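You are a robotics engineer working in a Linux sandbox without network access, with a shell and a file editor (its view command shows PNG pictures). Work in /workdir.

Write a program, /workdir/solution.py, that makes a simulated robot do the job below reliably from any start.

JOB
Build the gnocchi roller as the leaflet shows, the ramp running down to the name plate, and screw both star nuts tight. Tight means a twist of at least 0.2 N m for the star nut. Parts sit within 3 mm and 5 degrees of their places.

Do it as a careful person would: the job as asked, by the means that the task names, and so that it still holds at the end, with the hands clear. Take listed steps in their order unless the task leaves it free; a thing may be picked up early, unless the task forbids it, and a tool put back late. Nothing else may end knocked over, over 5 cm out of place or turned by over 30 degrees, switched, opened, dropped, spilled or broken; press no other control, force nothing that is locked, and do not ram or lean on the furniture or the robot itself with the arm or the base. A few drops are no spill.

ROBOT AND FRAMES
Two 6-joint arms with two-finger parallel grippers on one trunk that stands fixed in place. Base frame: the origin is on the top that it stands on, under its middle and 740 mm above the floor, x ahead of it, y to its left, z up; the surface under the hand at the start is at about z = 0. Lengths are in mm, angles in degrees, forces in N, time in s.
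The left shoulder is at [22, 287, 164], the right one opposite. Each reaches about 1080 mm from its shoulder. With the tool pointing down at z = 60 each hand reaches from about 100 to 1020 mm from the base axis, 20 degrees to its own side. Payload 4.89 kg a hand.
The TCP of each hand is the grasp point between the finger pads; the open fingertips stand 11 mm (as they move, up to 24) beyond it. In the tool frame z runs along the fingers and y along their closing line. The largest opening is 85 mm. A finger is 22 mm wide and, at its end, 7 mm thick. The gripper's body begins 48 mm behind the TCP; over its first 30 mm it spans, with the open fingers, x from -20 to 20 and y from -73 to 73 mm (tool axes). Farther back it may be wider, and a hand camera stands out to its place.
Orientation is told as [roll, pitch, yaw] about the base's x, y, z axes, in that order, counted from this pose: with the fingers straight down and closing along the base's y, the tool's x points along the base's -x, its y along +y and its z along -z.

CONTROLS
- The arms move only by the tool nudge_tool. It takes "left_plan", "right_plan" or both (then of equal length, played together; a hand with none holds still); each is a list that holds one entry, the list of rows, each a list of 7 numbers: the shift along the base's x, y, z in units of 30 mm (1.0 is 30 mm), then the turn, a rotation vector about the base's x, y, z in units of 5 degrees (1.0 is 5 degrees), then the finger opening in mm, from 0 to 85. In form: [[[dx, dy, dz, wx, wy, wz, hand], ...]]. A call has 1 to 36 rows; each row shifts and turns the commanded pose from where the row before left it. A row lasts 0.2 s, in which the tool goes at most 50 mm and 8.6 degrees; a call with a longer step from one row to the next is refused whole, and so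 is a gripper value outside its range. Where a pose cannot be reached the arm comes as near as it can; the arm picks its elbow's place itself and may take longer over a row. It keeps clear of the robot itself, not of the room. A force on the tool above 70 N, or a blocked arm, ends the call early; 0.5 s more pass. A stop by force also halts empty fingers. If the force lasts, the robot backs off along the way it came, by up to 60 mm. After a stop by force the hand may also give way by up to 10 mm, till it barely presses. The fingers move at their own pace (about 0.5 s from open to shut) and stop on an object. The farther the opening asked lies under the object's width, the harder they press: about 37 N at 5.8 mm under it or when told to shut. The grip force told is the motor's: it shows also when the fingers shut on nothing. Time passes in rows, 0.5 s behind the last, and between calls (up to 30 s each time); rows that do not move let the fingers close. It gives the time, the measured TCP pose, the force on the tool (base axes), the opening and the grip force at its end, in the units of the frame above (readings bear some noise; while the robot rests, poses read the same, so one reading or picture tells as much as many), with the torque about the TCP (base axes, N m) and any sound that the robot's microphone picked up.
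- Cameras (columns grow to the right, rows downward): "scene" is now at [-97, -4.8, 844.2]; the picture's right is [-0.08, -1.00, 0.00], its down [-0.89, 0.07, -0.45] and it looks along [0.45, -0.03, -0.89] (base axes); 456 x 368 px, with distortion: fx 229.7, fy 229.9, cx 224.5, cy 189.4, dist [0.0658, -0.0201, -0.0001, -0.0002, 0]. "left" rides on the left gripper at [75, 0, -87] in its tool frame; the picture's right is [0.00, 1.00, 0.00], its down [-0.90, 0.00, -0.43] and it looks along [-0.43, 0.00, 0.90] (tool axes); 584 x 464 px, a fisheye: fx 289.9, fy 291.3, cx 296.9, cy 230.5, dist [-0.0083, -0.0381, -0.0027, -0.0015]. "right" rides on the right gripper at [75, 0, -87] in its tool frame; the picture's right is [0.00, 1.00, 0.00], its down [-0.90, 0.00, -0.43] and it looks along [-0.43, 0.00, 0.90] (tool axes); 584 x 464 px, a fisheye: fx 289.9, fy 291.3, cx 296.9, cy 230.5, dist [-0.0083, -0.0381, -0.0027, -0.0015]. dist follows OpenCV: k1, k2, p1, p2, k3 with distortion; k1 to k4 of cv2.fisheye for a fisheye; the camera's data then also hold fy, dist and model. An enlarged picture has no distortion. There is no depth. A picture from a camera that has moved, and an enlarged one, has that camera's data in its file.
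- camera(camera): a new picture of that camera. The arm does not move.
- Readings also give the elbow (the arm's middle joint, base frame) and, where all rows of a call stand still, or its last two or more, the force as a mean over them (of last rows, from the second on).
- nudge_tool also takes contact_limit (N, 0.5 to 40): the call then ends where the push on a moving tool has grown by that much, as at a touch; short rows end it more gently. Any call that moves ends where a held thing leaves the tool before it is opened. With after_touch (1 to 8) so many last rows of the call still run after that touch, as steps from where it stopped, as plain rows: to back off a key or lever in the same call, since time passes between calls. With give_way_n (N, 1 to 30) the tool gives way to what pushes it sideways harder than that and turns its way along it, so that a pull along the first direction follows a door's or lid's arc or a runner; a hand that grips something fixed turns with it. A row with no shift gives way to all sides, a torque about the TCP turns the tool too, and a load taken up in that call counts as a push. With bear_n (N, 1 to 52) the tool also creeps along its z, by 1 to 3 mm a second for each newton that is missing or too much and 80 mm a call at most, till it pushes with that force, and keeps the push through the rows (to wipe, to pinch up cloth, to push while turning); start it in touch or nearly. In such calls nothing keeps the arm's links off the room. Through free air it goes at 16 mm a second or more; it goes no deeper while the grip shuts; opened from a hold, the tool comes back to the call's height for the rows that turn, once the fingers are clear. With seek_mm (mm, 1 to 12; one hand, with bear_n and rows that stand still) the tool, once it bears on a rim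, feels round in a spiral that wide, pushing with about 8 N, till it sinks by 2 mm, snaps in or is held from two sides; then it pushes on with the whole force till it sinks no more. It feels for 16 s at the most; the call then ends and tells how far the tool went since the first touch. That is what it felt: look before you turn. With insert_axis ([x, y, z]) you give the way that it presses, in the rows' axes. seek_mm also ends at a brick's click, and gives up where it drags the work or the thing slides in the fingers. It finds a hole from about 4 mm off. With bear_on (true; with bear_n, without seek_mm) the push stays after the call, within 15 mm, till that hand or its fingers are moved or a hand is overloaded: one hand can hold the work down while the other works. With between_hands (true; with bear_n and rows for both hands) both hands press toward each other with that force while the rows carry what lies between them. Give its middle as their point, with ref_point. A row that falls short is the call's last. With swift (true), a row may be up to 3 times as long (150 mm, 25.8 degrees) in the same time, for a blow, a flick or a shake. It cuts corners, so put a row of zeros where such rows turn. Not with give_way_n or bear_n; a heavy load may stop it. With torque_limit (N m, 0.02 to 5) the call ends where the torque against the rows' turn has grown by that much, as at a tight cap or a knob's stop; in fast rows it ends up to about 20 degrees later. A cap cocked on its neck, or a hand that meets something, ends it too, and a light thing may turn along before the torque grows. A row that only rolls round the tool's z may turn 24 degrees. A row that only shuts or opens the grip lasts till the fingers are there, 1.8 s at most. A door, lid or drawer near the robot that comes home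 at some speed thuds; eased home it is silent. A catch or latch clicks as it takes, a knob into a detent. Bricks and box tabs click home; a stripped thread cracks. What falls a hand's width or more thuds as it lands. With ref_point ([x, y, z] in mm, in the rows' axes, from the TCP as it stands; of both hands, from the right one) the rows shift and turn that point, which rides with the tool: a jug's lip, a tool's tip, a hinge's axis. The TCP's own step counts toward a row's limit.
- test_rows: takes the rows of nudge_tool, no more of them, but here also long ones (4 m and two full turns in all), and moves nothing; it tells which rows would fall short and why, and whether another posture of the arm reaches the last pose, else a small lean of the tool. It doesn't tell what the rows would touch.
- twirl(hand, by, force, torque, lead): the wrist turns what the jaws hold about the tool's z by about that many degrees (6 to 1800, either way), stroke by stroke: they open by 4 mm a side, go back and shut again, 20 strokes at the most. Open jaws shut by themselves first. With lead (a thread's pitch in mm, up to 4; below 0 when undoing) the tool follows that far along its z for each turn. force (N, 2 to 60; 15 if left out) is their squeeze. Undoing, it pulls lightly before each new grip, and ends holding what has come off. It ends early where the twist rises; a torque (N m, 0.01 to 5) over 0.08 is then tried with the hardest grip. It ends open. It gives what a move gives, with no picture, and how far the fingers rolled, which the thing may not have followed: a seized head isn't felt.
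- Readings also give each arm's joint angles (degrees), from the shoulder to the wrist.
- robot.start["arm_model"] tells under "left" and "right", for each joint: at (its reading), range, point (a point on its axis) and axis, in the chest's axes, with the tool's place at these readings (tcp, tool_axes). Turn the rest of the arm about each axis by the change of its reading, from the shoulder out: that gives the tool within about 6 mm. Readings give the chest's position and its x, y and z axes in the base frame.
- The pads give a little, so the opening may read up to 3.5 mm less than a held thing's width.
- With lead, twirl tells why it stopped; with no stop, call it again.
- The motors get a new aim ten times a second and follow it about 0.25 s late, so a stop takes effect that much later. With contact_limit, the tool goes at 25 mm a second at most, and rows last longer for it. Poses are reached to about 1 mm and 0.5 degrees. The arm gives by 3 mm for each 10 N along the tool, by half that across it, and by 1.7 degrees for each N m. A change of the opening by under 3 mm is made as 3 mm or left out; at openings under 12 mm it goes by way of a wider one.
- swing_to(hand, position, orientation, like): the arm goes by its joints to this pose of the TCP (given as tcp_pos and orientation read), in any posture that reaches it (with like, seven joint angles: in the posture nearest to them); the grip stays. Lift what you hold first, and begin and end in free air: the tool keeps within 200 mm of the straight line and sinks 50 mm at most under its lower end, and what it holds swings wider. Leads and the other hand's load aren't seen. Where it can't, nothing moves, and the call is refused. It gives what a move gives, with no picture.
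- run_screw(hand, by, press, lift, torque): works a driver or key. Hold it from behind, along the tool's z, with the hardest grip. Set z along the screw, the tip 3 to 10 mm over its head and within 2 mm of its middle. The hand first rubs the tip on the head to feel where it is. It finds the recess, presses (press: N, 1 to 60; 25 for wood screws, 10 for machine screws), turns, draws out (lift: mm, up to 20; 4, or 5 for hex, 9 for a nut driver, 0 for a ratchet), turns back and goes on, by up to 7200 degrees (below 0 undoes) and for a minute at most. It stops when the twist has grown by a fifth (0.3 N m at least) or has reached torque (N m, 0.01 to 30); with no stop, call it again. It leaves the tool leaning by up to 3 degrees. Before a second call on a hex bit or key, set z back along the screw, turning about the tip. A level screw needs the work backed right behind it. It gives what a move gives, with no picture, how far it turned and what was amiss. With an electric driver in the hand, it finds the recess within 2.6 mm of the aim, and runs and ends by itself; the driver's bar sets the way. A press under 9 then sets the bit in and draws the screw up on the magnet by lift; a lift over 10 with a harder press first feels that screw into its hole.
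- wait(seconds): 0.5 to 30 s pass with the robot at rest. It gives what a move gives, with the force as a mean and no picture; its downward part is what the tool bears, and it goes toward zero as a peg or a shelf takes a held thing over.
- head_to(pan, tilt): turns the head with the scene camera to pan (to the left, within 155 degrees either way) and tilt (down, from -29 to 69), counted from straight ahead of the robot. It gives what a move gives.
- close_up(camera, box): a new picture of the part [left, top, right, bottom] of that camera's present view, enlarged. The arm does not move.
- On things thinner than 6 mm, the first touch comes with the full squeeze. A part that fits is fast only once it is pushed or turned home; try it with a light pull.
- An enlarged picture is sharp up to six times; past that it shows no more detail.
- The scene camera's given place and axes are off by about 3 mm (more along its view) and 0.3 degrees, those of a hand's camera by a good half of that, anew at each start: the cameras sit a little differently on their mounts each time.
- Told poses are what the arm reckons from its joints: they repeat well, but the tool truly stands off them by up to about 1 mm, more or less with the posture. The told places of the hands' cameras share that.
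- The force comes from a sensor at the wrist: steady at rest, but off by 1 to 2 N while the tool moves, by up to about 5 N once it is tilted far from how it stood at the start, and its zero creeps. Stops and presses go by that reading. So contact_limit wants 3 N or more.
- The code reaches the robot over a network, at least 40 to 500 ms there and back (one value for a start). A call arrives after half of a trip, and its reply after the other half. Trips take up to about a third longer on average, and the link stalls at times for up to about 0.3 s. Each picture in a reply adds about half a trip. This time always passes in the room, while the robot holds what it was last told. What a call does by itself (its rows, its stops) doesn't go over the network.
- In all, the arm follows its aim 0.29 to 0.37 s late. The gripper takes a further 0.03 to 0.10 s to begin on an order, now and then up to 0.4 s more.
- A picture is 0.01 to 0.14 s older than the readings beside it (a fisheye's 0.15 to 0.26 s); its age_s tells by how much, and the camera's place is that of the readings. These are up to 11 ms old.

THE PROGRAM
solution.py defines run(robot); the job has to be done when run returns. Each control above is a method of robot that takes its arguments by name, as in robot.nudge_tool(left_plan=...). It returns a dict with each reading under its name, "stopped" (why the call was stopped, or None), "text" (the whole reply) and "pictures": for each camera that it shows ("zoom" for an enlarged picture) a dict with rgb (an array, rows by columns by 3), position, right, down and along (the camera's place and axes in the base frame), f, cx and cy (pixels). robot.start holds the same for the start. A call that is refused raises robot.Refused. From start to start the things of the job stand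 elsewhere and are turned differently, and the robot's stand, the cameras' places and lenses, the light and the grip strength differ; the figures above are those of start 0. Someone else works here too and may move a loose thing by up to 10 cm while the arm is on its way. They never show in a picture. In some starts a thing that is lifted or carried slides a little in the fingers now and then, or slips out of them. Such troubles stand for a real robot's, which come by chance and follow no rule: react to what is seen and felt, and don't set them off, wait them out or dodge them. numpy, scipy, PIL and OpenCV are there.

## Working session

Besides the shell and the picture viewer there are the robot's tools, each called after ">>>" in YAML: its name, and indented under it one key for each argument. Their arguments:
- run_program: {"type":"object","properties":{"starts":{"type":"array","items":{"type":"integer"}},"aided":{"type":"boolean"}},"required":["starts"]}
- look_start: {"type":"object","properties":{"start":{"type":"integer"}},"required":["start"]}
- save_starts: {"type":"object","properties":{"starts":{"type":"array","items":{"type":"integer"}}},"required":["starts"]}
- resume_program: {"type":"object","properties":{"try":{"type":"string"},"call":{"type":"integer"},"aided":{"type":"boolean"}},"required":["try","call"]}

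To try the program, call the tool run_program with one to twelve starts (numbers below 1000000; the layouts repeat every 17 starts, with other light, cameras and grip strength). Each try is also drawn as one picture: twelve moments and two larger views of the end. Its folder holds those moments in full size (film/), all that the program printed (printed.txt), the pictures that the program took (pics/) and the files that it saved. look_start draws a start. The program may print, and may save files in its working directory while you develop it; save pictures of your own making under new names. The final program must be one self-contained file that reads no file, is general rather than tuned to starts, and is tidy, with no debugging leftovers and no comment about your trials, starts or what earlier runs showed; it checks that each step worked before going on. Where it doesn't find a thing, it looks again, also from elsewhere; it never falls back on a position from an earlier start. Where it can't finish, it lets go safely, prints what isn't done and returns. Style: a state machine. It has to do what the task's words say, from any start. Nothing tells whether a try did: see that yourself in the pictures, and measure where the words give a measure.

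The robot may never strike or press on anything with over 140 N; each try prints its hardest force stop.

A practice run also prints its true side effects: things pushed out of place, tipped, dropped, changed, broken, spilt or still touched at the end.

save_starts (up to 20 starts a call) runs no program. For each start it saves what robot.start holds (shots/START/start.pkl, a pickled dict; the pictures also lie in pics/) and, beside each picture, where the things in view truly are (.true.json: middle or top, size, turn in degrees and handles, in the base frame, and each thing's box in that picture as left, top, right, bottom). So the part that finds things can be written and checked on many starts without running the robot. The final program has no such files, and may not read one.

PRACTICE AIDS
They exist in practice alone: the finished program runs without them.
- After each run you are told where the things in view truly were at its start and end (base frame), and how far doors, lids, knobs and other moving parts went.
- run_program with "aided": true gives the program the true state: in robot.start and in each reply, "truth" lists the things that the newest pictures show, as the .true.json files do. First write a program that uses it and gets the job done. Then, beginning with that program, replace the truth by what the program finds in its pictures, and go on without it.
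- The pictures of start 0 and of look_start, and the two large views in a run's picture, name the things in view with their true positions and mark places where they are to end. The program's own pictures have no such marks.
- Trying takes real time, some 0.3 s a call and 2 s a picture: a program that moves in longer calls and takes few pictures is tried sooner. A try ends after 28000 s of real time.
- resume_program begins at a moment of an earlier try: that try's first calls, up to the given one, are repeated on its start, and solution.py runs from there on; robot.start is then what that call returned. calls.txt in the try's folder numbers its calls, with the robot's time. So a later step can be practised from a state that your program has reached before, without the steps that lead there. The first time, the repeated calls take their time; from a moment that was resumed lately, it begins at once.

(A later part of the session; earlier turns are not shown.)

```bash
cd /workdir; cat src/i_job.py
```

```text
# ---------------------------------------------------------------- the job

SQUEEZE = 10.0
PITCH, TIGHT = 1.25, 0.3
PATIENCE = 15


class State(enum.Enum):
    """Each state is run by the method of Job that it names."""
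    START = "start"
    CALIBRATE = "calibrate"
    SURVEY = "survey"
    FIND = "find"
    CHOOSE = "choose"
    INSPECT = "inspect"
    APPROACH = "approach"
    GRASP = "grasp"
    CARRY = "carry"
    INSERT = "insert"
    SET_DOWN = "set_down"
    SCREW = "screw"
    RELEASE = "release"
    VERIFY = "verify"
    RECOVER = "recover"
    FINISH = "finish"
    GIVE_UP = "give_up"
    DONE = None


class Job:
    def __init__(self, robot):
        self.robot, self.body, self.world = robot, Body(robot), World()
        self.steps = list(STEPS)
        self.calibrated = False
        self.hand = None    # the hand that is at work; the other one is parked
        self.part = None    # the part that it deals with
        self.plan, self.purpose = None, Purpose.MOUNT
        self.seat = None    # the plan's place, as seen from the base
        self.hold = None    # the part's pose in the tool frame, while it is held
        self.gripped = None  # that pose as the grasp, or the last slide, left it
        self.tight = False
        self.setbacks = self.misses = 0

    def run(self):
        state = State.START
        while state is not State.DONE:
            state = state if self.setbacks < PATIENCE else State.GIVE_UP
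            try:
                state = getattr(self, state.value)()
            except (Setback, self.robot.Refused) as reason:
                print(f"Setback in {state.name}: {reason}")
                state, self.setbacks = State.RECOVER, self.setbacks + 1

    @property
    def step(self):
        return self.steps[0]

    # ---- getting about

    def room(self):
        return Room(self.world, self.hand, None if self.hold is None else self.part)

    def go(self, pose):
        stops = self.room().route(self.hand.pose, pose, self.hold)
        if stops is None:
            raise Setback("there is no clear way")
        self.hand.travel(stops)

    def go_to_see(self, point, distance, turned=0.0):
        """Takes the hand's camera over a point, the hand turned by at least so much. Tells whether it could."""
        room = self.room()
        for pose in room.viewpoints(point, distance):
            stops = between(pose, self.hand.pose)[1] >= turned and room.way_to(pose)
            if stops:
                self.hand.travel(stops)
                return True
        return False

    def park(self):
        if self.hand:
            park = PARKS[self.hand.name]
            way_up = [lifted(self.hand.pose, max(0, 450 - self.hand.pose[2, 3])), park]
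            self.hand.travel(self.room().route(self.hand.pose, park) or way_up)
            self.hand = None

    def use(self, hand):
        if hand is not self.hand:
            self.park()
            self.hand = hand

    def hands_for(self, point):
        """Both hands, the one that sees a point more easily first."""
        def strain(hand):
            room = Room(self.world, hand)
            return room.strain(np.array(room.viewpoints(point, 250) + [np.eye(4)])).min()
        return sorted(self.body.hands, key=lambda hand: strain(hand) + np.linalg.norm(hand.arm.root - point) / 300)

    def send_to_see(self, point, distance):
        for hand in self.hands_for(point):
            self.use(hand)
            if self.go_to_see(point, distance):
                return True
        return False

    # ---- looking

    def expect(self, thing, view, least=FOUND):
        seen = self.world.locate(thing, view)
        if seen.merit < least:
            raise Setback(f"the {thing.kind.name} is not where it was")
        thing.put(seen.pose)

    def examine(self, margin):
        """Measures the part and what stands round it with the hand's camera."""
        world, part = self.world, self.part
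        view = self.hand.look(part.corners, margin)
        for thing in world.standing(part, world.leaflet, world.mast):
            if thing.hulls.distance(part.corners, 80.0).min() < 60:
                seen = world.track(thing, view)
                if thing in world.parts and seen.seen > 0.6:
                    seen = world.locate(thing, view)
                if seen.edges > 0.55 and seen.seen > (0.1 if thing in world.boards else 0.4):
                    thing.put(seen.pose)
        self.expect(part, view)

    def holding(self):
        return self.hold is not None and self.hand.gap > self.plan.grasp.width - 0.6 * SQUEEZE

    def measure_hold(self, view):
        """Finds where the part sits in the fingers; it may have slid along them or turned between them."""
        tool, shape, alone = self.hand.pose, self.part.shape, Hulls()
        if not self.holding():
            raise Setback("the part has left the fingers")
        seen = fit(shape, tool @ self.gripped, view, alone, [2, 1, 2, 1, 2, 1], tool)
        if seen.merit < 0.75:
            pivot = apply(self.gripped, self.plan.grasp.point)
            shifts = lattice(17.5, 17.5, 2.5)[:, [0, 2, 1]] @ tool[:3, :3].T
            candidates = []
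            for angle in range(-48, 49, 4):
                pose = tool @ shift(*pivot) @ rot_y(angle) @ shift(*-pivot) @ self.gripped
                merits = rate_shifts(shape, pose, shifts, view, alone, 2.5)
                candidates.append((merits.max(), shift(*shifts[merits.argmax()]) @ pose))
            slid = max((fit(shape, pose, view, alone, [4, 1, 4, 1, 4, 1], tool, FINE)
                        for _, pose in sorted(candidates, key=lambda candidate: -candidate[0])[:6]), key=merit)
            if slid.merit > max(FOUND, seen.merit + 0.03 + 0.005 * min(sum(between(slid.pose, seen.pose)), 20)):
                seen, self.gripped = slid, inv(tool) @ slid.pose
        if seen.merit > 0.35:
            self.hold = inv(tool) @ seen.pose
        self.part.pose = tool @ self.hold

    def sight_seat(self):
        """Measures the held part and the base in one picture. Returns the tool pose that seats the part."""
        world, base = self.world, self.world.base
        view = self.hand.look(np.r_[base.corners, apply(self.hand.pose @ self.hold, self.part.shape.corners)])
        self.measure_hold(view)
        seen = world.track(base, view)
        if seen.match < SURE:
            found = world.find(base, self.hand.look(base.corners, 200, tiles=2))
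            seen = found if found.merit > seen.merit + 0.05 else seen
        if seen.match < FOUND:
            raise Setback("the base is not where it was")
        base.put(seen.pose)
        place = base.pose @ self.seat
        if self.step.kind is PUSHER:
            expected = base.pose @ next(step.place for step in STEPS if step.kind is HOPPER)
            hopper = fit(HOPPER.shape, expected, view, self.part.hulls, [1, 1, 0.3, 0.2, 0.2, 1.5], reaches=FINE)
            place = hopper.pose @ inv(expected) @ place
        return place @ inv(self.hold)

    def sight_seated(self):
        """Measures the base, and the part as it sits at its place. Tells whether the picture showed it."""
        world, part = self.world, self.part
        view = self.hand.look(np.r_[world.base.corners, part.corners])
        seen = world.track(world.base, view)
        if seen.match > 0.6:
            world.base.put(seen.pose)
        place = world.base.pose @ self.step.place
        if part.kind is NUT:
            poses = [lifted(place, height) @ rot_z(spin) for height in np.arange(0, 12, 1.5) for spin in leans(30, 12)]
            seen = world.pick_out(part, view, poses, [0.7, 0.7, 2, 1, 1, 15])
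        else:
            spin_slack = 1.5 if part.kind.axis is None else 8
            poses = [part.pose] + [place @ rot_x(spin) for spin in self.step.spins]
            seen = world.pick_out(part, view, poses, [1.5, 1.5, 2, spin_slack, spin_slack, 1.5])
        if seen.merit > 0.58:
            part.put(seen.pose)
        return seen.merit > 0.58

    def offset(self, part):
        return part.kind.offset(part.pose, self.world.base.pose @ self.step.place)

    def on_rod(self, part):
        sideways, upward, angle = self.offset(part)
        return part.kind is NUT and sideways < 3 and upward < 10 and angle < 8

    def seated(self, part):
        if part.kind is NUT:
            return self.tight and self.on_rod(part)
        sideways, upward, angle = self.offset(part)
        return sideways < 3 and abs(upward) < 2.2 and angle < 3.5

    # ---- planning

    def candidates(self):
        """The loose parts that would do for the step; a nut that is on its rod already has no rival."""
        parts = [part for part in self.world.loose() if part.kind is self.step.kind]
        return [part for part in parts if self.on_rod(part)] or parts

    def lost(self):
        return self.world.leaflet.pose is None or self.world.base.pose is None or (
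            self.calibrated and not self.candidates())

    def places(self, part, purpose):
        if purpose is Purpose.MOUNT:
            return [Place(part.pose, 0.0)] if self.on_rod(part) else final_places(self.world, self.step)
        return resting_places(self.world, part, part.kind.stands if purpose is Purpose.STAND else part.kind.lays)

    def best_plan(self, hands, purpose):
        plans = []
        for part in self.candidates():
            grasps = [grasp for grasp in part.kind.grasps if grasp.final or purpose is not Purpose.MOUNT]
            places = self.places(part, purpose)
            plans += [Room(self.world, hand, part).plan(grasps, places) for hand in hands if places]
        return min(filter(None, plans), key=lambda plan: plan.cost, default=None)

    def plan_onward(self, purposes):
        """Plans anew for the part as it is held now. Tells whether there is a plan."""
        self.part.pose = self.hand.pose @ self.hold
        grasp = self.plan.grasp._replace(pose=inv(self.hold))
        for purpose in purposes:
            places = self.places(self.part, purpose)
            plan = places and self.room().plan([grasp], places, holding=True)
            if plan:
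                self.adopt(plan, purpose)
                return True
        return False

    def adopt(self, plan, purpose):
        self.use(plan.hand)
        self.plan, self.part, self.purpose = plan, plan.part, purpose
        self.seat = inv(self.world.base.pose) @ plan.place

    # ---- the states

    def start(self):
        """Lifts both hands out of the head's view and finds the base and the leaflet."""
        for hand in self.body.hands:
            hand.move(lifted(hand.pose, max(0, 520 - hand.pose[2, 3])))
            hand.travel([PARKS[hand.name]])
        self.body.face_table()
        view = self.body.survey()
        self.body.camera.balance(view)
        self.world.leaflet.pose = self.world.base.pose = None
        self.world.find_landmarks(view)
        return State.FIND if self.lost() else State.CALIBRATE

    def calibrate(self):
        """Sights the base from two sides with each hand, then with the head, to learn how the cameras sit."""
        base, others = self.world.base, self.world.hulls(self.world.base)
        for hand in self.body.hands:
            self.use(hand)
            sightings = []
            for turned in (0, 115):
                if self.go_to_see(base.middle, 260, turned):
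                    view = hand.look(base.corners, 25)
                    hand.camera.balance(view)
                    self.expect(base, view, SURE)
                    sightings.append((view, base.pose))
            correction, base.pose = calibrate(sightings, base.shape, levelled(base.pose), others,
                                              (1.2, 1.2, 2, 0.12, 0.12, 0.12), (5, 5, 0.3, 0.1, 0.1, 3))
            if between(correction, np.eye(4))[0] > 8:
                raise Setback("the views of the base do not agree")
            hand.camera.correction = correction
        self.park()
        view = self.body.survey()
        seen = self.world.locate(base, view)
        if seen.merit < FOUND or between(seen.pose, base.pose)[0] > 20:
            raise Setback("the head does not see the base where the hands did")
        self.body.camera.correction, _ = calibrate([(view, seen.pose)], base.shape, base.pose, others,
                                                   (3, 3, 4, 0.3, 0.3, 0.3), (0.4, 0.4, 0.3, 0.1, 0.1, 0.1))
        view.correct(self.body.camera.correction)
        self.calibrated, self.world.leaflet.pose, self.setbacks = True, None, 0
        self.world.take_stock(view)
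        return State.FIND if self.lost() else State.CHOOSE

    def survey(self):
        """Checks from above that all things stand where they did."""
        self.park()
        self.plan = None
        self.world.review(self.body.survey())
        return State.FIND if self.lost() else State.CHOOSE

    def find(self):
        """Looks over the table with the hands' cameras for what the head did not find."""
        for spot in TABLE_MIDDLE + sorted(lattice(200, 450, 200)[::2], key=np.linalg.norm):
            if self.send_to_see(spot, 430):
                view = self.hand.look(spot[None], 400, tiles=2)
                if self.calibrated:
                    self.world.take_stock(view, ranks=3)
                else:
                    self.world.find_landmarks(view)
                if not self.lost():
                    return State.CHOOSE if self.calibrated else State.CALIBRATE
        self.setbacks += PATIENCE // 3
        raise Setback("something that is needed is nowhere to be seen")

    def choose(self):
        """Picks a part, a hand and a grasp. A part that lies badly is first put down in a better way."""
        for purpose in Purpose:
            plan = self.best_plan([self.hand] if self.hand else self.body.hands, purpose)
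            if plan and (not self.hand or plan.cost < (self.plan.cost + 3 if self.plan else 5)):
                self.adopt(plan, purpose)
                return State.APPROACH
            if self.hand and (plan or not self.plan or purpose is self.purpose):
                break
        if self.hand:
            self.park()
            return State.CHOOSE
        return State.INSPECT

    def inspect(self):
        """Takes a closer look at a part that there seems to be no way to handle."""
        self.setbacks += 2
        parts = self.candidates()
        self.part, self.plan = parts[self.setbacks // 2 % len(parts)], None
        if self.setbacks >= PATIENCE or not self.send_to_see(self.part.middle, 270):
            raise Setback(f"there is no way to handle the {self.part.kind.name}")
        self.examine(60)
        return State.CHOOSE

    def approach(self):
        """Looks at the part from above the things, and again from close by."""
        hand, part, grasp = self.hand, self.part, self.plan.grasp
        hand.opening, planned = self.plan.opening, part.pose
        for high in (True, False):
            hover = backed(part.pose @ grasp.pose, HOVER)
            self.go(self.room().above(hover) if high else hover)
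            self.examine(70 if high else 35)
            distance, angle = between(planned, part.pose)
            if distance > 15 or angle > 15:
                self.setbacks += 1
                return State.CHOOSE
        if self.seated(part):
            return State.VERIFY
        room, pick = Room(self.world, hand, part), part.pose @ grasp.pose
        fingers = room.fingers(pick, grasp.width)
        if not np.isfinite(fingers.cost) or not hand.reaches([pick]):
            self.setbacks += 1
            return State.CHOOSE
        hand.opening = fingers.opening
        return State.GRASP

    def grasp(self):
        hand, grasp = self.hand, self.plan.grasp
        pick = self.part.pose @ grasp.pose
        hand.move(backed(pick, HOVER - 10))
        hand.settle(backed(pick, 40), 0.5)
        stopped = hand.feel(pick, 8, step=4)
        if between(hand.pose, pick)[0] > 3:
            raise Setback(f"the fingers did not get round the part: {stopped}")
        hand.grip(grasp.width - SQUEEZE)
        if abs(hand.gap - grasp.width) > 4:
            raise Setback(f"the fingers shut to {hand.gap:.0f} mm instead of {grasp.width:.0f}")
        hold = inv(hand.pose) @ self.part.pose
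        self.hold = self.gripped = shift(y=-apply(hold, grasp.point)[1]) @ hold
        self.part.handled, self.misses = True, 0
        return State.SCREW if self.on_rod(self.part) else State.CARRY

    def carry(self):
        """Lifts the part and takes it over its place."""
        hand = self.hand
        if hand.pose[2, 3] < self.room().above(hand.pose, self.hold)[2, 3] - 25:
            stopped = hand.feel(lifted(hand.pose, 25), 20, step=5)
            if stopped:
                raise Setback(stopped)
        self.go(self.room().above(self.plan.place @ inv(self.hold), self.hold))
        return State.INSERT if self.purpose is Purpose.MOUNT else State.SET_DOWN

    def line_up(self, sight, height):
        """Brings the part to this height over its place, by what sight() measures. Returns the tool's goal."""
        hand = self.hand
        for _ in range(6):
            goal = sight()
            hover = lifted(goal, height)
            distance, angle = between(hand.pose, hover)
            if distance < 2.5 and angle < 1.5:
                return goal
            over = lifted(hover, max(0, hand.pose[2, 3] - hover[2, 3]))
            distance, angle = between(hand.pose, over)
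            if distance > 15 or angle > 10:
                self.go(self.room().above(goal, self.hold))
                continue
            room = self.room()
            if not np.isfinite(room.fingers(goal, self.plan.grasp.width).cost + room.strain(goal[None])[0]):
                raise Setback("the hand would not fit at the place with the part held so")
            hand.settle(over, 0.7)
            stopped = hand.feel(hover, 10, step=5)
            if stopped:
                raise Setback(stopped)
        raise Setback("the part does not come to rest over its place")

    def insert(self):
        """Lowers the part into its place, by feel."""
        hand, kind = self.hand, self.part.kind
        goal = self.line_up(self.sight_seat, kind.entry + 10)
        hand.settle(lifted(goal, kind.entry + 3), 0.3)
        hand.feel(lifted(goal, -3), 8)
        short = hand.pose[2, 3] - goal[2, 3]
        if not self.holding():
            raise Setback("the part has left the fingers")
        if kind is NUT and 2 < short < 9:
            return State.SCREW
        if kind is not NUT and (short < 2.5 or short < kind.entry / 3 and self.misses):
            return State.RELEASE
        raise Setback(f"the part stopped {short:.1f} mm above its place")

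    def set_down(self):
        """Stands the part on a board, to take it anew."""
        def sight():
            self.measure_hold(self.hand.look(apply(self.hand.pose @ self.hold, self.part.shape.corners), 20))
            return self.plan.place @ inv(self.hold)

        goal = self.line_up(sight, 12)
        self.hand.feel(lifted(goal, -6), 4, step=1.5)
        if not self.holding():
            raise Setback("the part has left the fingers")
        if self.hand.pose[2, 3] > goal[2, 3] + 7 and not self.misses:
            raise Setback("something is in the way under the part")
        return State.RELEASE

    def screw(self):
        """Twirls the nut down its rod till the twist says that it is tight."""
        hand, nut = self.hand, self.part
        nut.pose, self.hold, self.tight = hand.pose @ self.hold, None, False
        for _ in range(8):
            reply = self.body.call("twirl", hand=hand.name, by=1080, force=15, torque=TIGHT, lead=PITCH)
            hand.opening = hand.gap
            if not self.sight_seated() or not self.on_rod(nut):
                raise Setback("the nut is not on its rod")
            if "torque asked" in (reply["stopped"] or "") and self.offset(nut)[1] < 2.2:
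                self.tight = True
                return State.RELEASE
            place = lifted(self.world.base.pose @ self.step.place, max(0, self.offset(nut)[1]))
            upright = aligning(hand.pose[:3, 2], -UP) @ shift(*-hand.pose[:3, 3]) @ hand.pose
            hand.settle(shift(*apply(place, self.plan.grasp.pose[2, 3] * UP)) @ upright, 0.7)
        raise Setback("the nut does not get tight")

    def release(self):
        hand = self.hand
        if self.hold is not None:
            self.part.pose = hand.pose @ self.hold
        fingers = Room(self.world, hand, self.part).fingers(hand.pose, self.plan.grasp.width)
        self.hold = None
        hand.grip(fingers.opening or self.plan.release)
        stopped = hand.feel(backed(hand.pose, 60), 12, step=5)
        if stopped:
            raise Setback(stopped)
        return State.VERIFY

    def verify(self):
        """Checks that the part stands as it was put."""
        part, self.plan = self.part, None
        if self.purpose is not Purpose.MOUNT:
            self.examine(40)
            self.setbacks += 1
            return State.CHOOSE
        for attempt in range(3):
            if attempt and not self.go_to_see(part.middle, 230, turned=55):
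                break
            if self.sight_seated() and self.seated(part):
                print(f"The {self.step.name} is in place.")
                self.world.mount(part)
                self.steps.pop(0)
                self.setbacks, self.tight = 0, False
                return State.SURVEY if self.steps else State.FINISH
        self.examine(60)
        print(f"The {self.step.name} does not sit right.")
        self.setbacks += 1
        return State.CHOOSE

    def recover(self):
        """Goes on with the part if it is still held, and else draws the hand back for a new survey."""
        hand = self.hand
        if self.holding():
            self.misses += 1
            hand.feel(self.room().above(hand.pose, self.hold), 25, step=5)
            if self.plan_onward(list(Purpose)[self.purpose is not Purpose.MOUNT or self.misses > 3:]):
                return State.CARRY
            raise Setback("there is no place for the part that is held")
        dropped = self.hold is not None
        if dropped:
            self.part.pose, self.hold = hand.pose @ self.hold, None
        if hand and hand.pose[2, 3] < self.room().above(hand.pose)[2, 3] + 20:
            hand.grip(max(self.plan.opening if self.plan else 0, hand.gap + 5))
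            hand.feel(backed(hand.pose, 50), 15, step=5)
        if dropped and self.purpose is Purpose.MOUNT and self.offset(self.part)[0] < 10:
            self.part.pose = self.world.base.pose @ self.seat
            return State.VERIFY
        return State.SURVEY if self.calibrated else State.START

    def finish(self):
        self.park()
        print("The gnocchi roller is built.")
        return State.DONE

    def give_up(self):
        """Puts down what is held, parks the hands and tells what is left."""
        print("Not done: " + ", ".join(step.name for step in self.steps))
        try:
            if self.holding():
                if self.plan_onward([Purpose.STAND, Purpose.SHIFT]):
                    self.go(self.room().above(self.plan.place @ inv(self.hold), self.hold))
                self.hand.feel(lifted(self.hand.pose, -self.hand.pose[2, 3]), 5, step=4)
            if self.hand:
                self.hold = None
                self.hand.grip(self.hand.gap + 14)
                self.hand.feel(backed(self.hand.pose, 50), 15, step=5)
            self.park()
        except (Setback, self.robot.Refused) as reason:
            print(f"The hand could not be parked: {reason}")
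        return State.DONE


def run(robot):
    Job(robot).run()
```

```bash
cd /workdir; cat src/a_geom.py src/b_shapes.py src/c_arm.py
```

```text
"""Builds the gnocchi roller: ramp, side frames, rollers, hopper, star nuts and dough pusher.

Parts are found by matching solid models to the camera pictures. Each part is measured in the
fingers and against the base before it is set in. A state machine takes the leaflet's steps.
Lengths are in mm, angles in degrees, forces in N; poses are 4 x 4 matrices in the base frame.
"""
import collections
import copy
import enum
import functools
import heapq
import itertools
from dataclasses import dataclass

import cv2
import numpy as np
from scipy.spatial import ConvexHull, cKDTree
from scipy.spatial.transform import Rotation


# ---------------------------------------------------------------- poses

UP = np.array([0.0, 0.0, 1.0])


def shift(x=0.0, y=0.0, z=0.0):
    pose = np.eye(4)
    pose[:3, 3] = x, y, z
    return pose


def turn(vector):
    pose = np.eye(4)
    pose[:3, :3] = Rotation.from_rotvec(vector, degrees=True).as_matrix()
    return pose


def rot_x(angle):
    return turn([angle, 0, 0])


def rot_y(angle):
    return turn([0, angle, 0])


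def rot_z(angle):
    return turn([0, 0, angle])


def inv(pose):
    out = np.eye(4)
    out[:3, :3] = pose[:3, :3].T
    out[:3, 3] = -pose[:3, :3].T @ pose[:3, 3]
    return out


def apply(pose, points):
    return np.asarray(points, float) @ pose[:3, :3].T + pose[:3, 3]


def unit(vectors):
    vectors = np.asarray(vectors, float)
    return vectors / (np.linalg.norm(vectors, axis=-1, keepdims=True) + 1e-12)


def rotvec(pose):
    return Rotation.from_matrix(pose[:3, :3]).as_rotvec(degrees=True)


def twist(six):
    """The small motion with shift six[:3] and rotation vector six[3:]."""
    return shift(*six[:3]) @ turn(six[3:])


def untwist(pose):
    return np.r_[pose[:3, 3], rotvec(pose)]


def heading(vector):
    return float(np.degrees(np.arctan2(vector[1], vector[0])))


def angle_between(a, b):
    return float(np.degrees(np.arccos(np.clip(unit(a) @ unit(b), -1, 1))))


def aligning(a, b):
    """The shortest turn that takes direction a to direction b."""
    return turn(unit(np.cross(a, b)) * angle_between(a, b))


def lifted(pose, height):
    return shift(z=height) @ pose


def backed(pose, distance):
    """A tool pose, drawn back along the fingers."""
    return pose @ shift(z=-distance)


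def between(a, b):
    """The distance and the angle from one pose to another."""
    return np.linalg.norm(a[:3, 3] - b[:3, 3]), np.linalg.norm(rotvec(inv(a) @ b))


def levelled(pose):
    """The pose of something that stands flat on the table."""
    return shift(*pose[:2, 3]) @ rot_z(heading(pose[:2, 0]))


# ---------------------------------------------------------------- solid models

def circle(radius, count=24):
    angles = np.arange(count) * 2 * np.pi / count
    return radius * np.c_[np.cos(angles), np.sin(angles)]


def rectangle(x, y):
    return np.array([[-x, -y], [x, -y], [x, y], [-x, y]], float)


def lattice(half_x, half_y, step):
    """Points (x, y, 0) that cover a rectangle round the origin, row by row."""
    xs, ys = (np.arange(-(half // step), half // step + 1) * step for half in (half_x, half_y))
    return np.stack(np.meshgrid(xs, ys, [0.0], indexing="ij"), -1).reshape(-1, 3)


def level(outline, z):
    return np.c_[outline, np.full(len(outline), float(z))]


Solid = collections.namedtuple("Solid", "normals offsets middle radius corners")


class Hulls:
    """A set of convex solids, for lines of sight and for clearances."""

    def __init__(self, solids=()):
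        self.solids = list(solids)

    def add(self, corners):
        planes = ConvexHull(corners).equations
        planes = planes[np.unique(planes.round(4), axis=0, return_index=True)[1]]
        middle = (corners.min(0) + corners.max(0)) / 2
        radius = np.linalg.norm(corners - middle, axis=1).max()
        self.solids.append(Solid(planes[:, :3], planes[:, 3], middle, radius, corners))

    def moved(self, pose):
        out = Hulls()
        for normals, offsets, middle, radius, corners in self.solids:
            normals = normals @ pose[:3, :3].T
            out.solids.append(Solid(normals, offsets - normals @ pose[:3, 3], apply(pose, middle), radius,
                                    apply(pose, corners)))
        return out

    def __add__(self, other):
        return Hulls(self.solids + other.solids)

    def hides(self, points, eye, margin=-0.2):
        """Which points are hidden from the eye."""
        hidden = np.zeros(len(points), bool)
        sight = eye - points
        length = np.einsum("ij,ij->i", sight, sight)
        for normals, offsets, middle, radius, _ in self.solids:
            share = np.clip(np.einsum("ij,ij->i", middle - points, sight) / length, 0, 1)
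            miss = np.linalg.norm(points + share[:, None] * sight - middle, axis=1)
            near = np.flatnonzero((miss < radius + abs(margin)) & ~hidden)
            if len(near):
                height = points[near] @ normals.T + offsets - margin
                slope = sight[near] @ normals.T
                slope[np.abs(slope) < 1e-9] = 1e-9
                cross = -height / slope
                enter = np.where(slope < 0, cross, 0).max(1).clip(0)
                leave = np.where(slope > 0, cross, 1).min(1).clip(None, 1)
                hidden[near] = enter < leave
        return hidden

    def distance(self, points, reach=30.0):
        """Each point's distance to the nearest solid, up to reach and never overrated; below 0 inside."""
        gap = np.full(len(points), reach)
        x, y, z = np.ascontiguousarray(points.T)
        low, high = points.min(0) - reach, points.max(0) + reach
        for solid in self.solids:
            a, b = solid.corners.min(0), solid.corners.max(0)
            if np.all(a < high) and np.all(b > low):
                a, b = a - reach, b + reach
                near = np.flatnonzero((z < b[2]) & (z > a[2]) & (x < b[0]) & (x > a[0]) & (y < b[1]) & (y > a[1]))
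                if len(near):
                    gap[near] = np.minimum(gap[near], (points[near] @ solid.normals.T + solid.offsets).max(1))
        return gap


class Shape:
    """A rigid thing: its edges for matching, its skin for colours, its hulls for clearances."""

    def __init__(self):
        self.hulls = Hulls()
        self.lines = []
        self.faces = []
        self.emphasis = 1.0    # how much the edges that are added next count in a match

    def line(self, a, b, sides=None):
        """An edge; with the two faces' normals it shows only where it is the outline."""
        self.lines.append(np.r_[a, b, np.zeros(6) if sides is None else np.r_[sides[0], sides[1]], self.emphasis])

    def loop(self, corners):
        for a, b in zip(corners, np.roll(corners, -1, 0)):
            self.line(a, b)

    def loft(self, low, high, colour, place=np.eye(4), smooth=False, rims=(True, True), solid=True):
        """The body between two anticlockwise outlines."""
        low, high = apply(place, low), apply(place, high)
        next_low, next_high = np.roll(low, -1, 0), np.roll(high, -1, 0)
        normals = unit(np.cross(next_low - low + next_high - high, high - low + next_high - next_low))
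        for i in range(len(low)):
            self.line(low[i], high[i], (normals[i - 1], normals[i]) if smooth else None)
        for outline, shown in zip((low, high), rims):
            if shown:
                self.loop(outline)
        if solid:
            self.hulls.add(np.r_[low, high])
            for i in range(len(low)):
                self.faces.append((low[i], next_low[i], next_high[i], high[i], colour))
            for outline in (low[::-1], high):
                middle = outline.mean(0)
                self.faces += [(a, b, middle, middle, colour) for a, b in zip(outline, np.roll(outline, -1, 0))]

    def prism(self, outline, z0, z1, colour, place=np.eye(4), **options):
        self.loft(level(outline, z0), level(outline, z1), colour, place, **options)

    def core(self, outline, z0, z1, colour, place=np.eye(4)):
        """A convex piece of a body whose edges are drawn apart."""
        count = len(self.lines)
        self.prism(outline, z0, z1, colour, place)
        del self.lines[count:]

    def cone(self, r0, r1, z0, z1, colour, place=np.eye(4), rims=(True, True)):
        self.loft(level(circle(r0), z0), level(circle(r1), z1), colour, place, smooth=True, rims=rims)

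    def lathe(self, profile, colour):
        """A round, convex body from its (radius, z) pairs; only its outline shows."""
        for (r0, z0), (r1, z1) in zip(profile, profile[1:]):
            self.cone(r0, r1, z0, z1, colour, rims=(False, False))
        slopes = [(0, -1)] + [(z1 - z0, r0 - r1) for (r0, z0), (r1, z1) in zip(profile, profile[1:])] + [(0, 1)]
        for (radius, z), below, above in zip(profile, slopes, slopes[1:]):
            ring = level(circle(radius), z)
            for a, b in zip(ring, np.roll(ring, -1, 0)):
                outward = unit((a + b) * [1, 1, 0])
                self.line(a, b, [unit(out * outward + up * UP) for out, up in (below, above)])

    def bore(self, radius, x, y, z):
        self.loop(level(circle(radius, 16) + [x, y], z))

    def finish(self, spacing=1.6, skin_spacing=4.0):
        lines = np.array(self.lines)
        lengths = np.linalg.norm(lines[:, 3:6] - lines[:, :3], axis=1) * lines[:, 12]
        counts = np.maximum(1, np.round(lengths / spacing)).astype(int)
        shares = np.concatenate([(np.arange(n) + 0.5) / n for n in counts])
        picked = np.repeat(lines, counts, axis=0)
        self.edge_points = picked[:, :3] + shares[:, None] * (picked[:, 3:6] - picked[:, :3])
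        self.edge_ways = unit(picked[:, 3:6] - picked[:, :3])
        self.edge_sides = picked[:, 6:12].reshape(-1, 2, 3)
        self.edge_lengths = np.repeat(lengths / counts, counts)
        quads = np.array([face[:4] for face in self.faces])
        areas = np.cross(quads[:, 2] - quads[:, 0], quads[:, 3] - quads[:, 1]) / 2
        total = np.cumsum(np.linalg.norm(areas, axis=1))
        count = int(total[-1] / skin_spacing ** 2)
        which = np.searchsorted(total, (np.arange(count) + 0.5) * total[-1] / count)
        u, v = (np.arange(count) * 0.7549 % 1)[:, None], (np.arange(count) * 0.5698 % 1)[:, None]
        a, b, c, d = quads[which].transpose(1, 0, 2)
        v = np.where(np.all(c == d, axis=1, keepdims=True), 1 - np.sqrt(v), v)
        points = (a + u * (b - a)) * (1 - v) + (d + u * (c - d)) * v
        normals = unit(areas[which])
        outside = self.hulls.distance(points + 0.3 * normals) > 0
        self.skin_points, self.skin_normals = points[outside], normals[outside]
        self.skin_colours = np.array([face[4] for face in self.faces])[which][outside]
        self.points = np.r_[self.skin_points, self.edge_points[~self.edge_sides.any(axis=(1, 2))]]
        self.corners = quads.reshape(-1, 3)
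        self.corners = self.corners[ConvexHull(self.corners).vertices]
        self.middle = (self.corners.min(0) + self.corners.max(0)) / 2
        self.radius = np.linalg.norm(self.corners - self.middle, axis=1).max()
        return self

    def carrying(self, other, place):
        """This shape with another on it, of whose edges every third point counts."""
        both, few, spin = copy.copy(self), slice(None, None, 3), place[:3, :3].T
        both.hulls = self.hulls + other.hulls.moved(place)
        for name, more in dict(
                points=apply(place, other.points), edge_points=apply(place, other.edge_points[few]),
                edge_ways=other.edge_ways[few] @ spin, edge_sides=other.edge_sides[few] @ spin,
                edge_lengths=other.edge_lengths[few], skin_points=apply(place, other.skin_points),
                skin_normals=other.skin_normals @ spin, skin_colours=other.skin_colours).items():
            setattr(both, name, np.concatenate([getattr(self, name), more]))
        return both

    def edges_seen(self, eye):
        """Indices of the edge points that show from an eye given in the shape's own frame."""
        facing = np.einsum("ijk,ik->ij", self.edge_sides, eye - self.edge_points)
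        shown = np.flatnonzero(facing[:, 0] * facing[:, 1] <= 0)
        return shown[~self.hulls.hides(self.edge_points[shown], eye)]

    def skin_seen(self, eye):
        shown = np.flatnonzero(np.einsum("ij,ij->i", self.skin_normals, unit(eye - self.skin_points)) > 0.25)
        return shown[~self.hulls.hides(self.skin_points[shown], eye)]


# ---------------------------------------------------------------- the things of the job

ALONG_X = rot_y(90)
SIDEWAYS = np.array([[0, 0, 1, 0], [1, 0, 0, 0], [0, 1, 0, 0], [0, 0, 0, 1.0]])
BOARD_TOP, BASE_TOP, ROD_TOP = 16.0, 20.0, 121.0
ROD_X, ROD_Y, SLOT_Y = 49.0, 15.0, 18.5


def base_shape():
    """The name plate is on the side toward -y."""
    shape = Shape()
    shape.prism(rectangle(80, 75), 0, BASE_TOP, "teal")
    for y in (5, -45):
        shape.bore(4.75, 0, y, BASE_TOP)
    rods = [shift(side * ROD_X, ROD_Y) for side in (-1, 1)]
    for place in rods:
        shape.cone(3, 3, BASE_TOP, 106, "steel", place, rims=(False, True))
        shape.cone(3, 3, 106, ROD_TOP - 1, "steel", place, rims=(False, False))
        shape.cone(3, 2, ROD_TOP - 1, ROD_TOP, "steel", place, rims=(False, True))
    shape.emphasis = 0.2
    for place, x in itertools.product(rods, (-11, 11)):
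        shape.prism(rectangle(2, 34) + [x, 0], BASE_TOP, BASE_TOP + 3, "teal", place, rims=(False, True))
    return shape.finish()


def ramp_shape():
    """The low end is toward -y; the pegs hang under z = 0."""
    shape = Shape()
    shape.prism(np.array([(-55, 0), (55, 0), (55, 36), (39, 36), (-55, 8.0)]), -27, 27, "wood", SIDEWAYS)
    for y in (-25, 25):
        shape.cone(4, 4, -12, 0, "steel", shift(y=y), rims=(True, False))
    return shape.finish()


def frame_shape():
    shape = Shape()
    near, far = SLOT_Y - 5.6, SLOT_Y + 5.6
    half = [(45, 0), (38, 85), (far + 2.3, 85), (far, 81), (far, 60), (near, 60), (near, 81), (near - 2.3, 85)]
    outline = np.array(half + [(-y, z) for y, z in half[::-1]], float)
    shape.prism(outline, -8, 8, "cream", SIDEWAYS, solid=False)
    shape.core(np.array([(-45, 0), (45, 0), (40, 60), (-40, 60.0)]), -8, 8, "cream", SIDEWAYS)
    shape.core(np.r_[[(-near, 59), (near, 59)], outline[6:10]], -8, 8, "cream", SIDEWAYS)
    for place in (SIDEWAYS, rot_z(180) @ SIDEWAYS):
        shape.core(np.r_[[(far, 59), (40, 59)], outline[1:4]], -8, 8, "cream", place)
    shape.bore(3.75, 0, 0, 85)
    return shape.finish()


def roller_shape(crank):
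    """The axle runs along x; a crank sits at its +x end and hangs toward -z."""
    shape = Shape()
    shape.cone(17.8, 17.8, -39, 39, "wood", ALONG_X)
    for place, end in ((ALONG_X, 88 if crank else 81), (rot_z(180) @ ALONG_X, 81)):
        shape.cone(5, 5, 39, 60.6, "steel", place, rims=(False, False))
        shape.cone(8.9, 8.9, 60.6, end, "steel", place)
    if crank:
        shape.prism(rectangle(6, 29) + [0, -22.6], 88, 93, "steel", SIDEWAYS)
        place = shift(z=-45.2) @ ALONG_X
        shape.cone(6, 8, 94, 99, "red", place, rims=(False, False))
        shape.cone(8, 8, 99, 128, "red", place, rims=(False, False))
        shape.cone(8, 5.5, 128, 132, "red", place, rims=(False, True))
    return shape.finish()


def hopper_shape():
    shape = Shape()
    for low, high, outer in ((0, 5, rectangle(63.9, 27.9)), (5, 34, rectangle(25.4, 18.4))):
        inner = rectangle(22, 15)
        shape.prism(outer, low, high, "teal", solid=False)
        for i in range(4):
            shape.core(np.array([outer[i - 1], outer[i], inner[i], inner[i - 1]]), low, high, "teal")
    for z in (0, 34):
        shape.loop(level(rectangle(22, 15), z))
    for x, z in itertools.product((-ROD_X, ROD_X), (0, 5)):
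        shape.bore(4.5, x, 0, z)
    return shape.finish()


def nut_shape():
    shape = Shape()
    shape.cone(7.5, 7.5, 0, 28, "steel", rims=(True, False))
    ring = circle(1, 36)
    star = ring * (12.48 + 0.98 * np.cos(6 * np.arctan2(ring[:, 1], ring[:, 0])))[:, None]
    shape.prism(star, 28, 42, "black", smooth=True, solid=False)
    shape.core(circle(11.6), 28, 42, "black")
    return shape.finish(spacing=1.0, skin_spacing=2.5)


def pusher_shape():
    shape = Shape()
    shape.loft(level(rectangle(19.5, 12), 0), level(rectangle(21, 14), 3.2), "brown")
    shape.prism(rectangle(21, 14), 3.2, 29, "brown", rims=(False, False))
    shape.prism(rectangle(27, 19.8), 29, 33.8, "brown")
    shape.cone(7.6, 7.6, 33.8, 40.6, "brown", rims=(True, False))
    shape.lathe([(7.6, 40.6), (12.2, 47), (11.7, 57.1), (9.2, 60.5)], "brown")
    return shape.finish(skin_spacing=3.0)


def board_shape(pegs=()):
    shape = Shape()
    shape.prism(rectangle(110, 135), 0, BOARD_TOP, "board")
    for x, y in pegs:
        shape.core(circle(3, 8) + [x, y], BOARD_TOP, 38, "board")
    return shape.finish(spacing=4.0, skin_spacing=10.0)


def leaflet_shape():
    """A card that leans toward +y on a foot with two struts."""
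    shape = Shape()
    shape.prism(np.array([(-97, 3), (-93, 1), (59, 262), (55, 265.0)]), -210, 210, "paper", SIDEWAYS)
    shape.prism(rectangle(210, 95) + [0, 3], 0, 4, "paper", rims=(False, True))
    for x in (-126, 126):
        shape.core(np.array([(-88, 4), (88, 4), (20, 190.0)]), x - 2, x + 2, "paper", SIDEWAYS)
    return shape.finish(spacing=6.0, skin_spacing=12.0)


def mast_shape():
    shape = Shape()
    shape.cone(52, 52, 0, 20, "black")
    shape.prism(rectangle(45, 26) + [22, 0], 20, 200, "black")
    shape.loft(level(circle(24, 12), 150), level(circle(24, 12) - [140, 0], 760), "black", smooth=True)
    return shape.finish(spacing=15.0, skin_spacing=15.0)


# ---------------------------------------------------------------- the robot's own shape

HANDS = ("left", "right")
DOWNWARD = rot_y(180)
WIDEST = 85.0
CAMERA_PLACE = np.array([75.0, 0.0, -87.0])
CAMERA_TILT = 25.5


def knuckle(gap):
    """Angle of a finger's inner link, and y and z of its far joint in the tool frame."""
    y = gap / 2 + 7.2
    angle = np.arcsin((y - 12.7) / 57.15)
    return angle, y, 57.15 * np.cos(angle) - 76.5


def fingertip(gap):
    """How far the fingertips stand beyond the TCP."""
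    return knuckle(gap)[2] + 43.9


def link_outline(a, b, radius):
    points = np.r_[circle(radius, 8) + a, circle(radius, 8) + b]
    return points[ConvexHull(points).vertices]


@functools.cache
def gripper_shape(gap):
    """The gripper in the tool frame, at an opening in whole mm."""
    shape = Shape()
    angle, y, z = knuckle(gap)
    swing = np.radians(34.8) - angle
    upper, lower = (30.6 + 31.5 * np.cos(swing), -83 + 31.5 * np.sin(swing)), (y + 16.5, z - 6)
    for place in (SIDEWAYS, rot_z(180) @ SIDEWAYS):
        shape.prism(rectangle(3.5, 18.75) + [gap / 2 + 3.5, z + 25.15], -11, 11, "black", place)
        shape.prism(rectangle(3, 18.5) + [gap / 2 + 10, z + 19], -8.5, 8.5, "black", place)
        for a, b, half in (((y, z), lower, 15), ((12.7, -76.5), (y, z), 19.5), (upper, lower, 15),
                           ((30.6, -83), upper, 7)):
            shape.prism(link_outline(a, b, 6.6), -half, half, "black", place)
    shape.prism(np.array([(-37, -103), (37, -103), (41, -78), (17, -48), (-17, -48), (-41, -78.0)]),
                -19, 19, "black", SIDEWAYS)
    shape.prism(circle(38, 12), -160, -95, "black")
    shape.prism(rectangle(13, 16) + [-43, 0], -120, -82, "black")
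    shape.in_view = Hulls(shape.hulls.solids)
    shape.prism(rectangle(13, 13), -26, 0, "black", shift(*CAMERA_PLACE) @ rot_y(-CAMERA_TILT))
    shape.prism(rectangle(22, 6) + [-32, 0], -18, -6, "black", shift(*CAMERA_PLACE) @ rot_y(-CAMERA_TILT))
    shape.finish(spacing=5.0, skin_spacing=7.0)
    return shape


def straight(start, end, step, step_angle, long_way=False):
    """Tool poses along a straight move, both ends included."""
    swing = rotvec(aligning(start[:3, 2], end[:3, 2]))
    spin = rotvec(inv(turn(swing) @ start) @ end)[2]
    spin -= 360 * np.sign(spin) * long_way
    count = int(max(np.linalg.norm(end[:3, 3] - start[:3, 3]) / step,
                    np.hypot(np.linalg.norm(swing), spin) / step_angle)) + 1
    shares = np.linspace(0, 1, count + 1)[:, None]
    poses = np.tile(np.eye(4), (count + 1, 1, 1))
    poses[:, :3, :3] = (Rotation.from_rotvec(shares * swing, degrees=True).as_matrix() @ start[:3, :3]
                        @ Rotation.from_rotvec(shares * UP * spin, degrees=True).as_matrix())
    poses[:, :3, 3] = start[:3, 3] + shares * (end[:3, 3] - start[:3, 3])
    return poses


class Arm:
    """Where an arm's links lie for a pose of its tool, in the posture that the arm starts in."""

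    wrist, hand = 100.0, 242.0

    def __init__(self, model, chest):
        points = np.array(model["point"]) + chest
        across = np.array(model["axis"][1])
        self.root = points[0]
        self.upper, self.fore = (np.linalg.norm(np.cross(points[b] - points[a], across)) for a, b in ((1, 3), (3, 4)))
        self.offset = (points[6] - points[0]) @ across
        self.ranges = np.array(model["range"])

    def posture(self, poses):
        """For each tool pose: whether it is in reach, the wrist's roll, and the links as (from, to, radius)."""
        along = poses[:, :3, 2]
        centre = poses[:, :3, 3] - self.hand * along
        out = centre - self.root
        flat = np.hypot(out[:, 0], out[:, 1])
        bearing = np.arctan2(out[:, 1], out[:, 0]) - np.arcsin(np.clip(self.offset / flat, -1, 1))
        ahead = np.c_[np.cos(bearing), np.sin(bearing), 0 * bearing]
        across = np.cross(UP, ahead)
        stub = unit(np.cross(along, across))
        wrist = centre - self.wrist * stub
        x, z = np.einsum("ij,ij->i", wrist - self.root, ahead), wrist[:, 2] - self.root[2]
        span = np.hypot(x, z)
        bend = np.arccos(np.clip((span ** 2 - self.upper ** 2 - self.fore ** 2) / (2 * self.upper * self.fore), -1, 1))
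        lean = np.arctan2(x, z) - np.arctan2(self.fore * np.sin(bend), self.upper + self.fore * np.cos(bend))
        pitch = np.degrees(lean + bend - np.arctan2(-stub[:, 2], np.einsum("ij,ij->i", stub, ahead)))
        roll = np.degrees(np.arctan2(np.einsum("ij,ij->i", poses[:, :3, 0], np.cross(along, stub)),
                                     -np.einsum("ij,ij->i", poses[:, :3, 0], stub)))
        fine = (flat > abs(self.offset) + 40) & (np.abs(np.einsum("ij,ij->i", along, across)) < 0.93)
        lean_angle, bend_angle = np.degrees([lean, bend])
        for joint, angle, spare in ((1, lean_angle, 20), (3, bend_angle, 12), (4, pitch, 10), (6, roll, 12)):
            fine &= (angle > self.ranges[joint, 0] + spare) & (angle < self.ranges[joint, 1] - spare)
        side = np.sign(self.offset) * across
        root = np.tile(self.root, (len(poses), 1))
        elbow = root + self.upper * (np.sin(lean)[:, None] * ahead + np.cos(lean)[:, None] * UP)
        links = [(root + 38 * side, root + 158 * side, 60), (root + 138 * side, elbow + 138 * side, 50),
                 (elbow + 27 * side, elbow + 147 * side, 56), (elbow + 7 * side, wrist - 127 * side, 40),
                 (wrist - 147 * side, wrist, 42), (wrist - 10 * stub, centre, 42),
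                 (centre - 20 * along, centre + 70 * along, 42)]
        return fine, roll, links

    def balls(self, poses):
        """Reach, roll, and the links as rows of balls: centres (pose, ball, 3) and radii."""
        fine, roll, links = self.posture(poses)
        centres, radii = [], []
        for a, b, radius in links:
            count = int(np.linalg.norm(b[0] - a[0]) / 25) + 2
            centres.append(a[:, None] + np.linspace(0, 1, count)[:, None] * (b - a)[:, None])
            radii += [radius] * count
        return fine, roll, np.concatenate(centres, 1), np.array(radii, float)

    def sweep(self, start, end, step, step_angle):
        """Tool poses along a straight move, rolling the way round that the wrist allows."""
        poses = straight(start, end, step, step_angle)
        if np.abs(np.diff(self.posture(poses)[1])).max() > 180:
            return straight(start, end, step, step_angle, long_way=True)
        return poses
```

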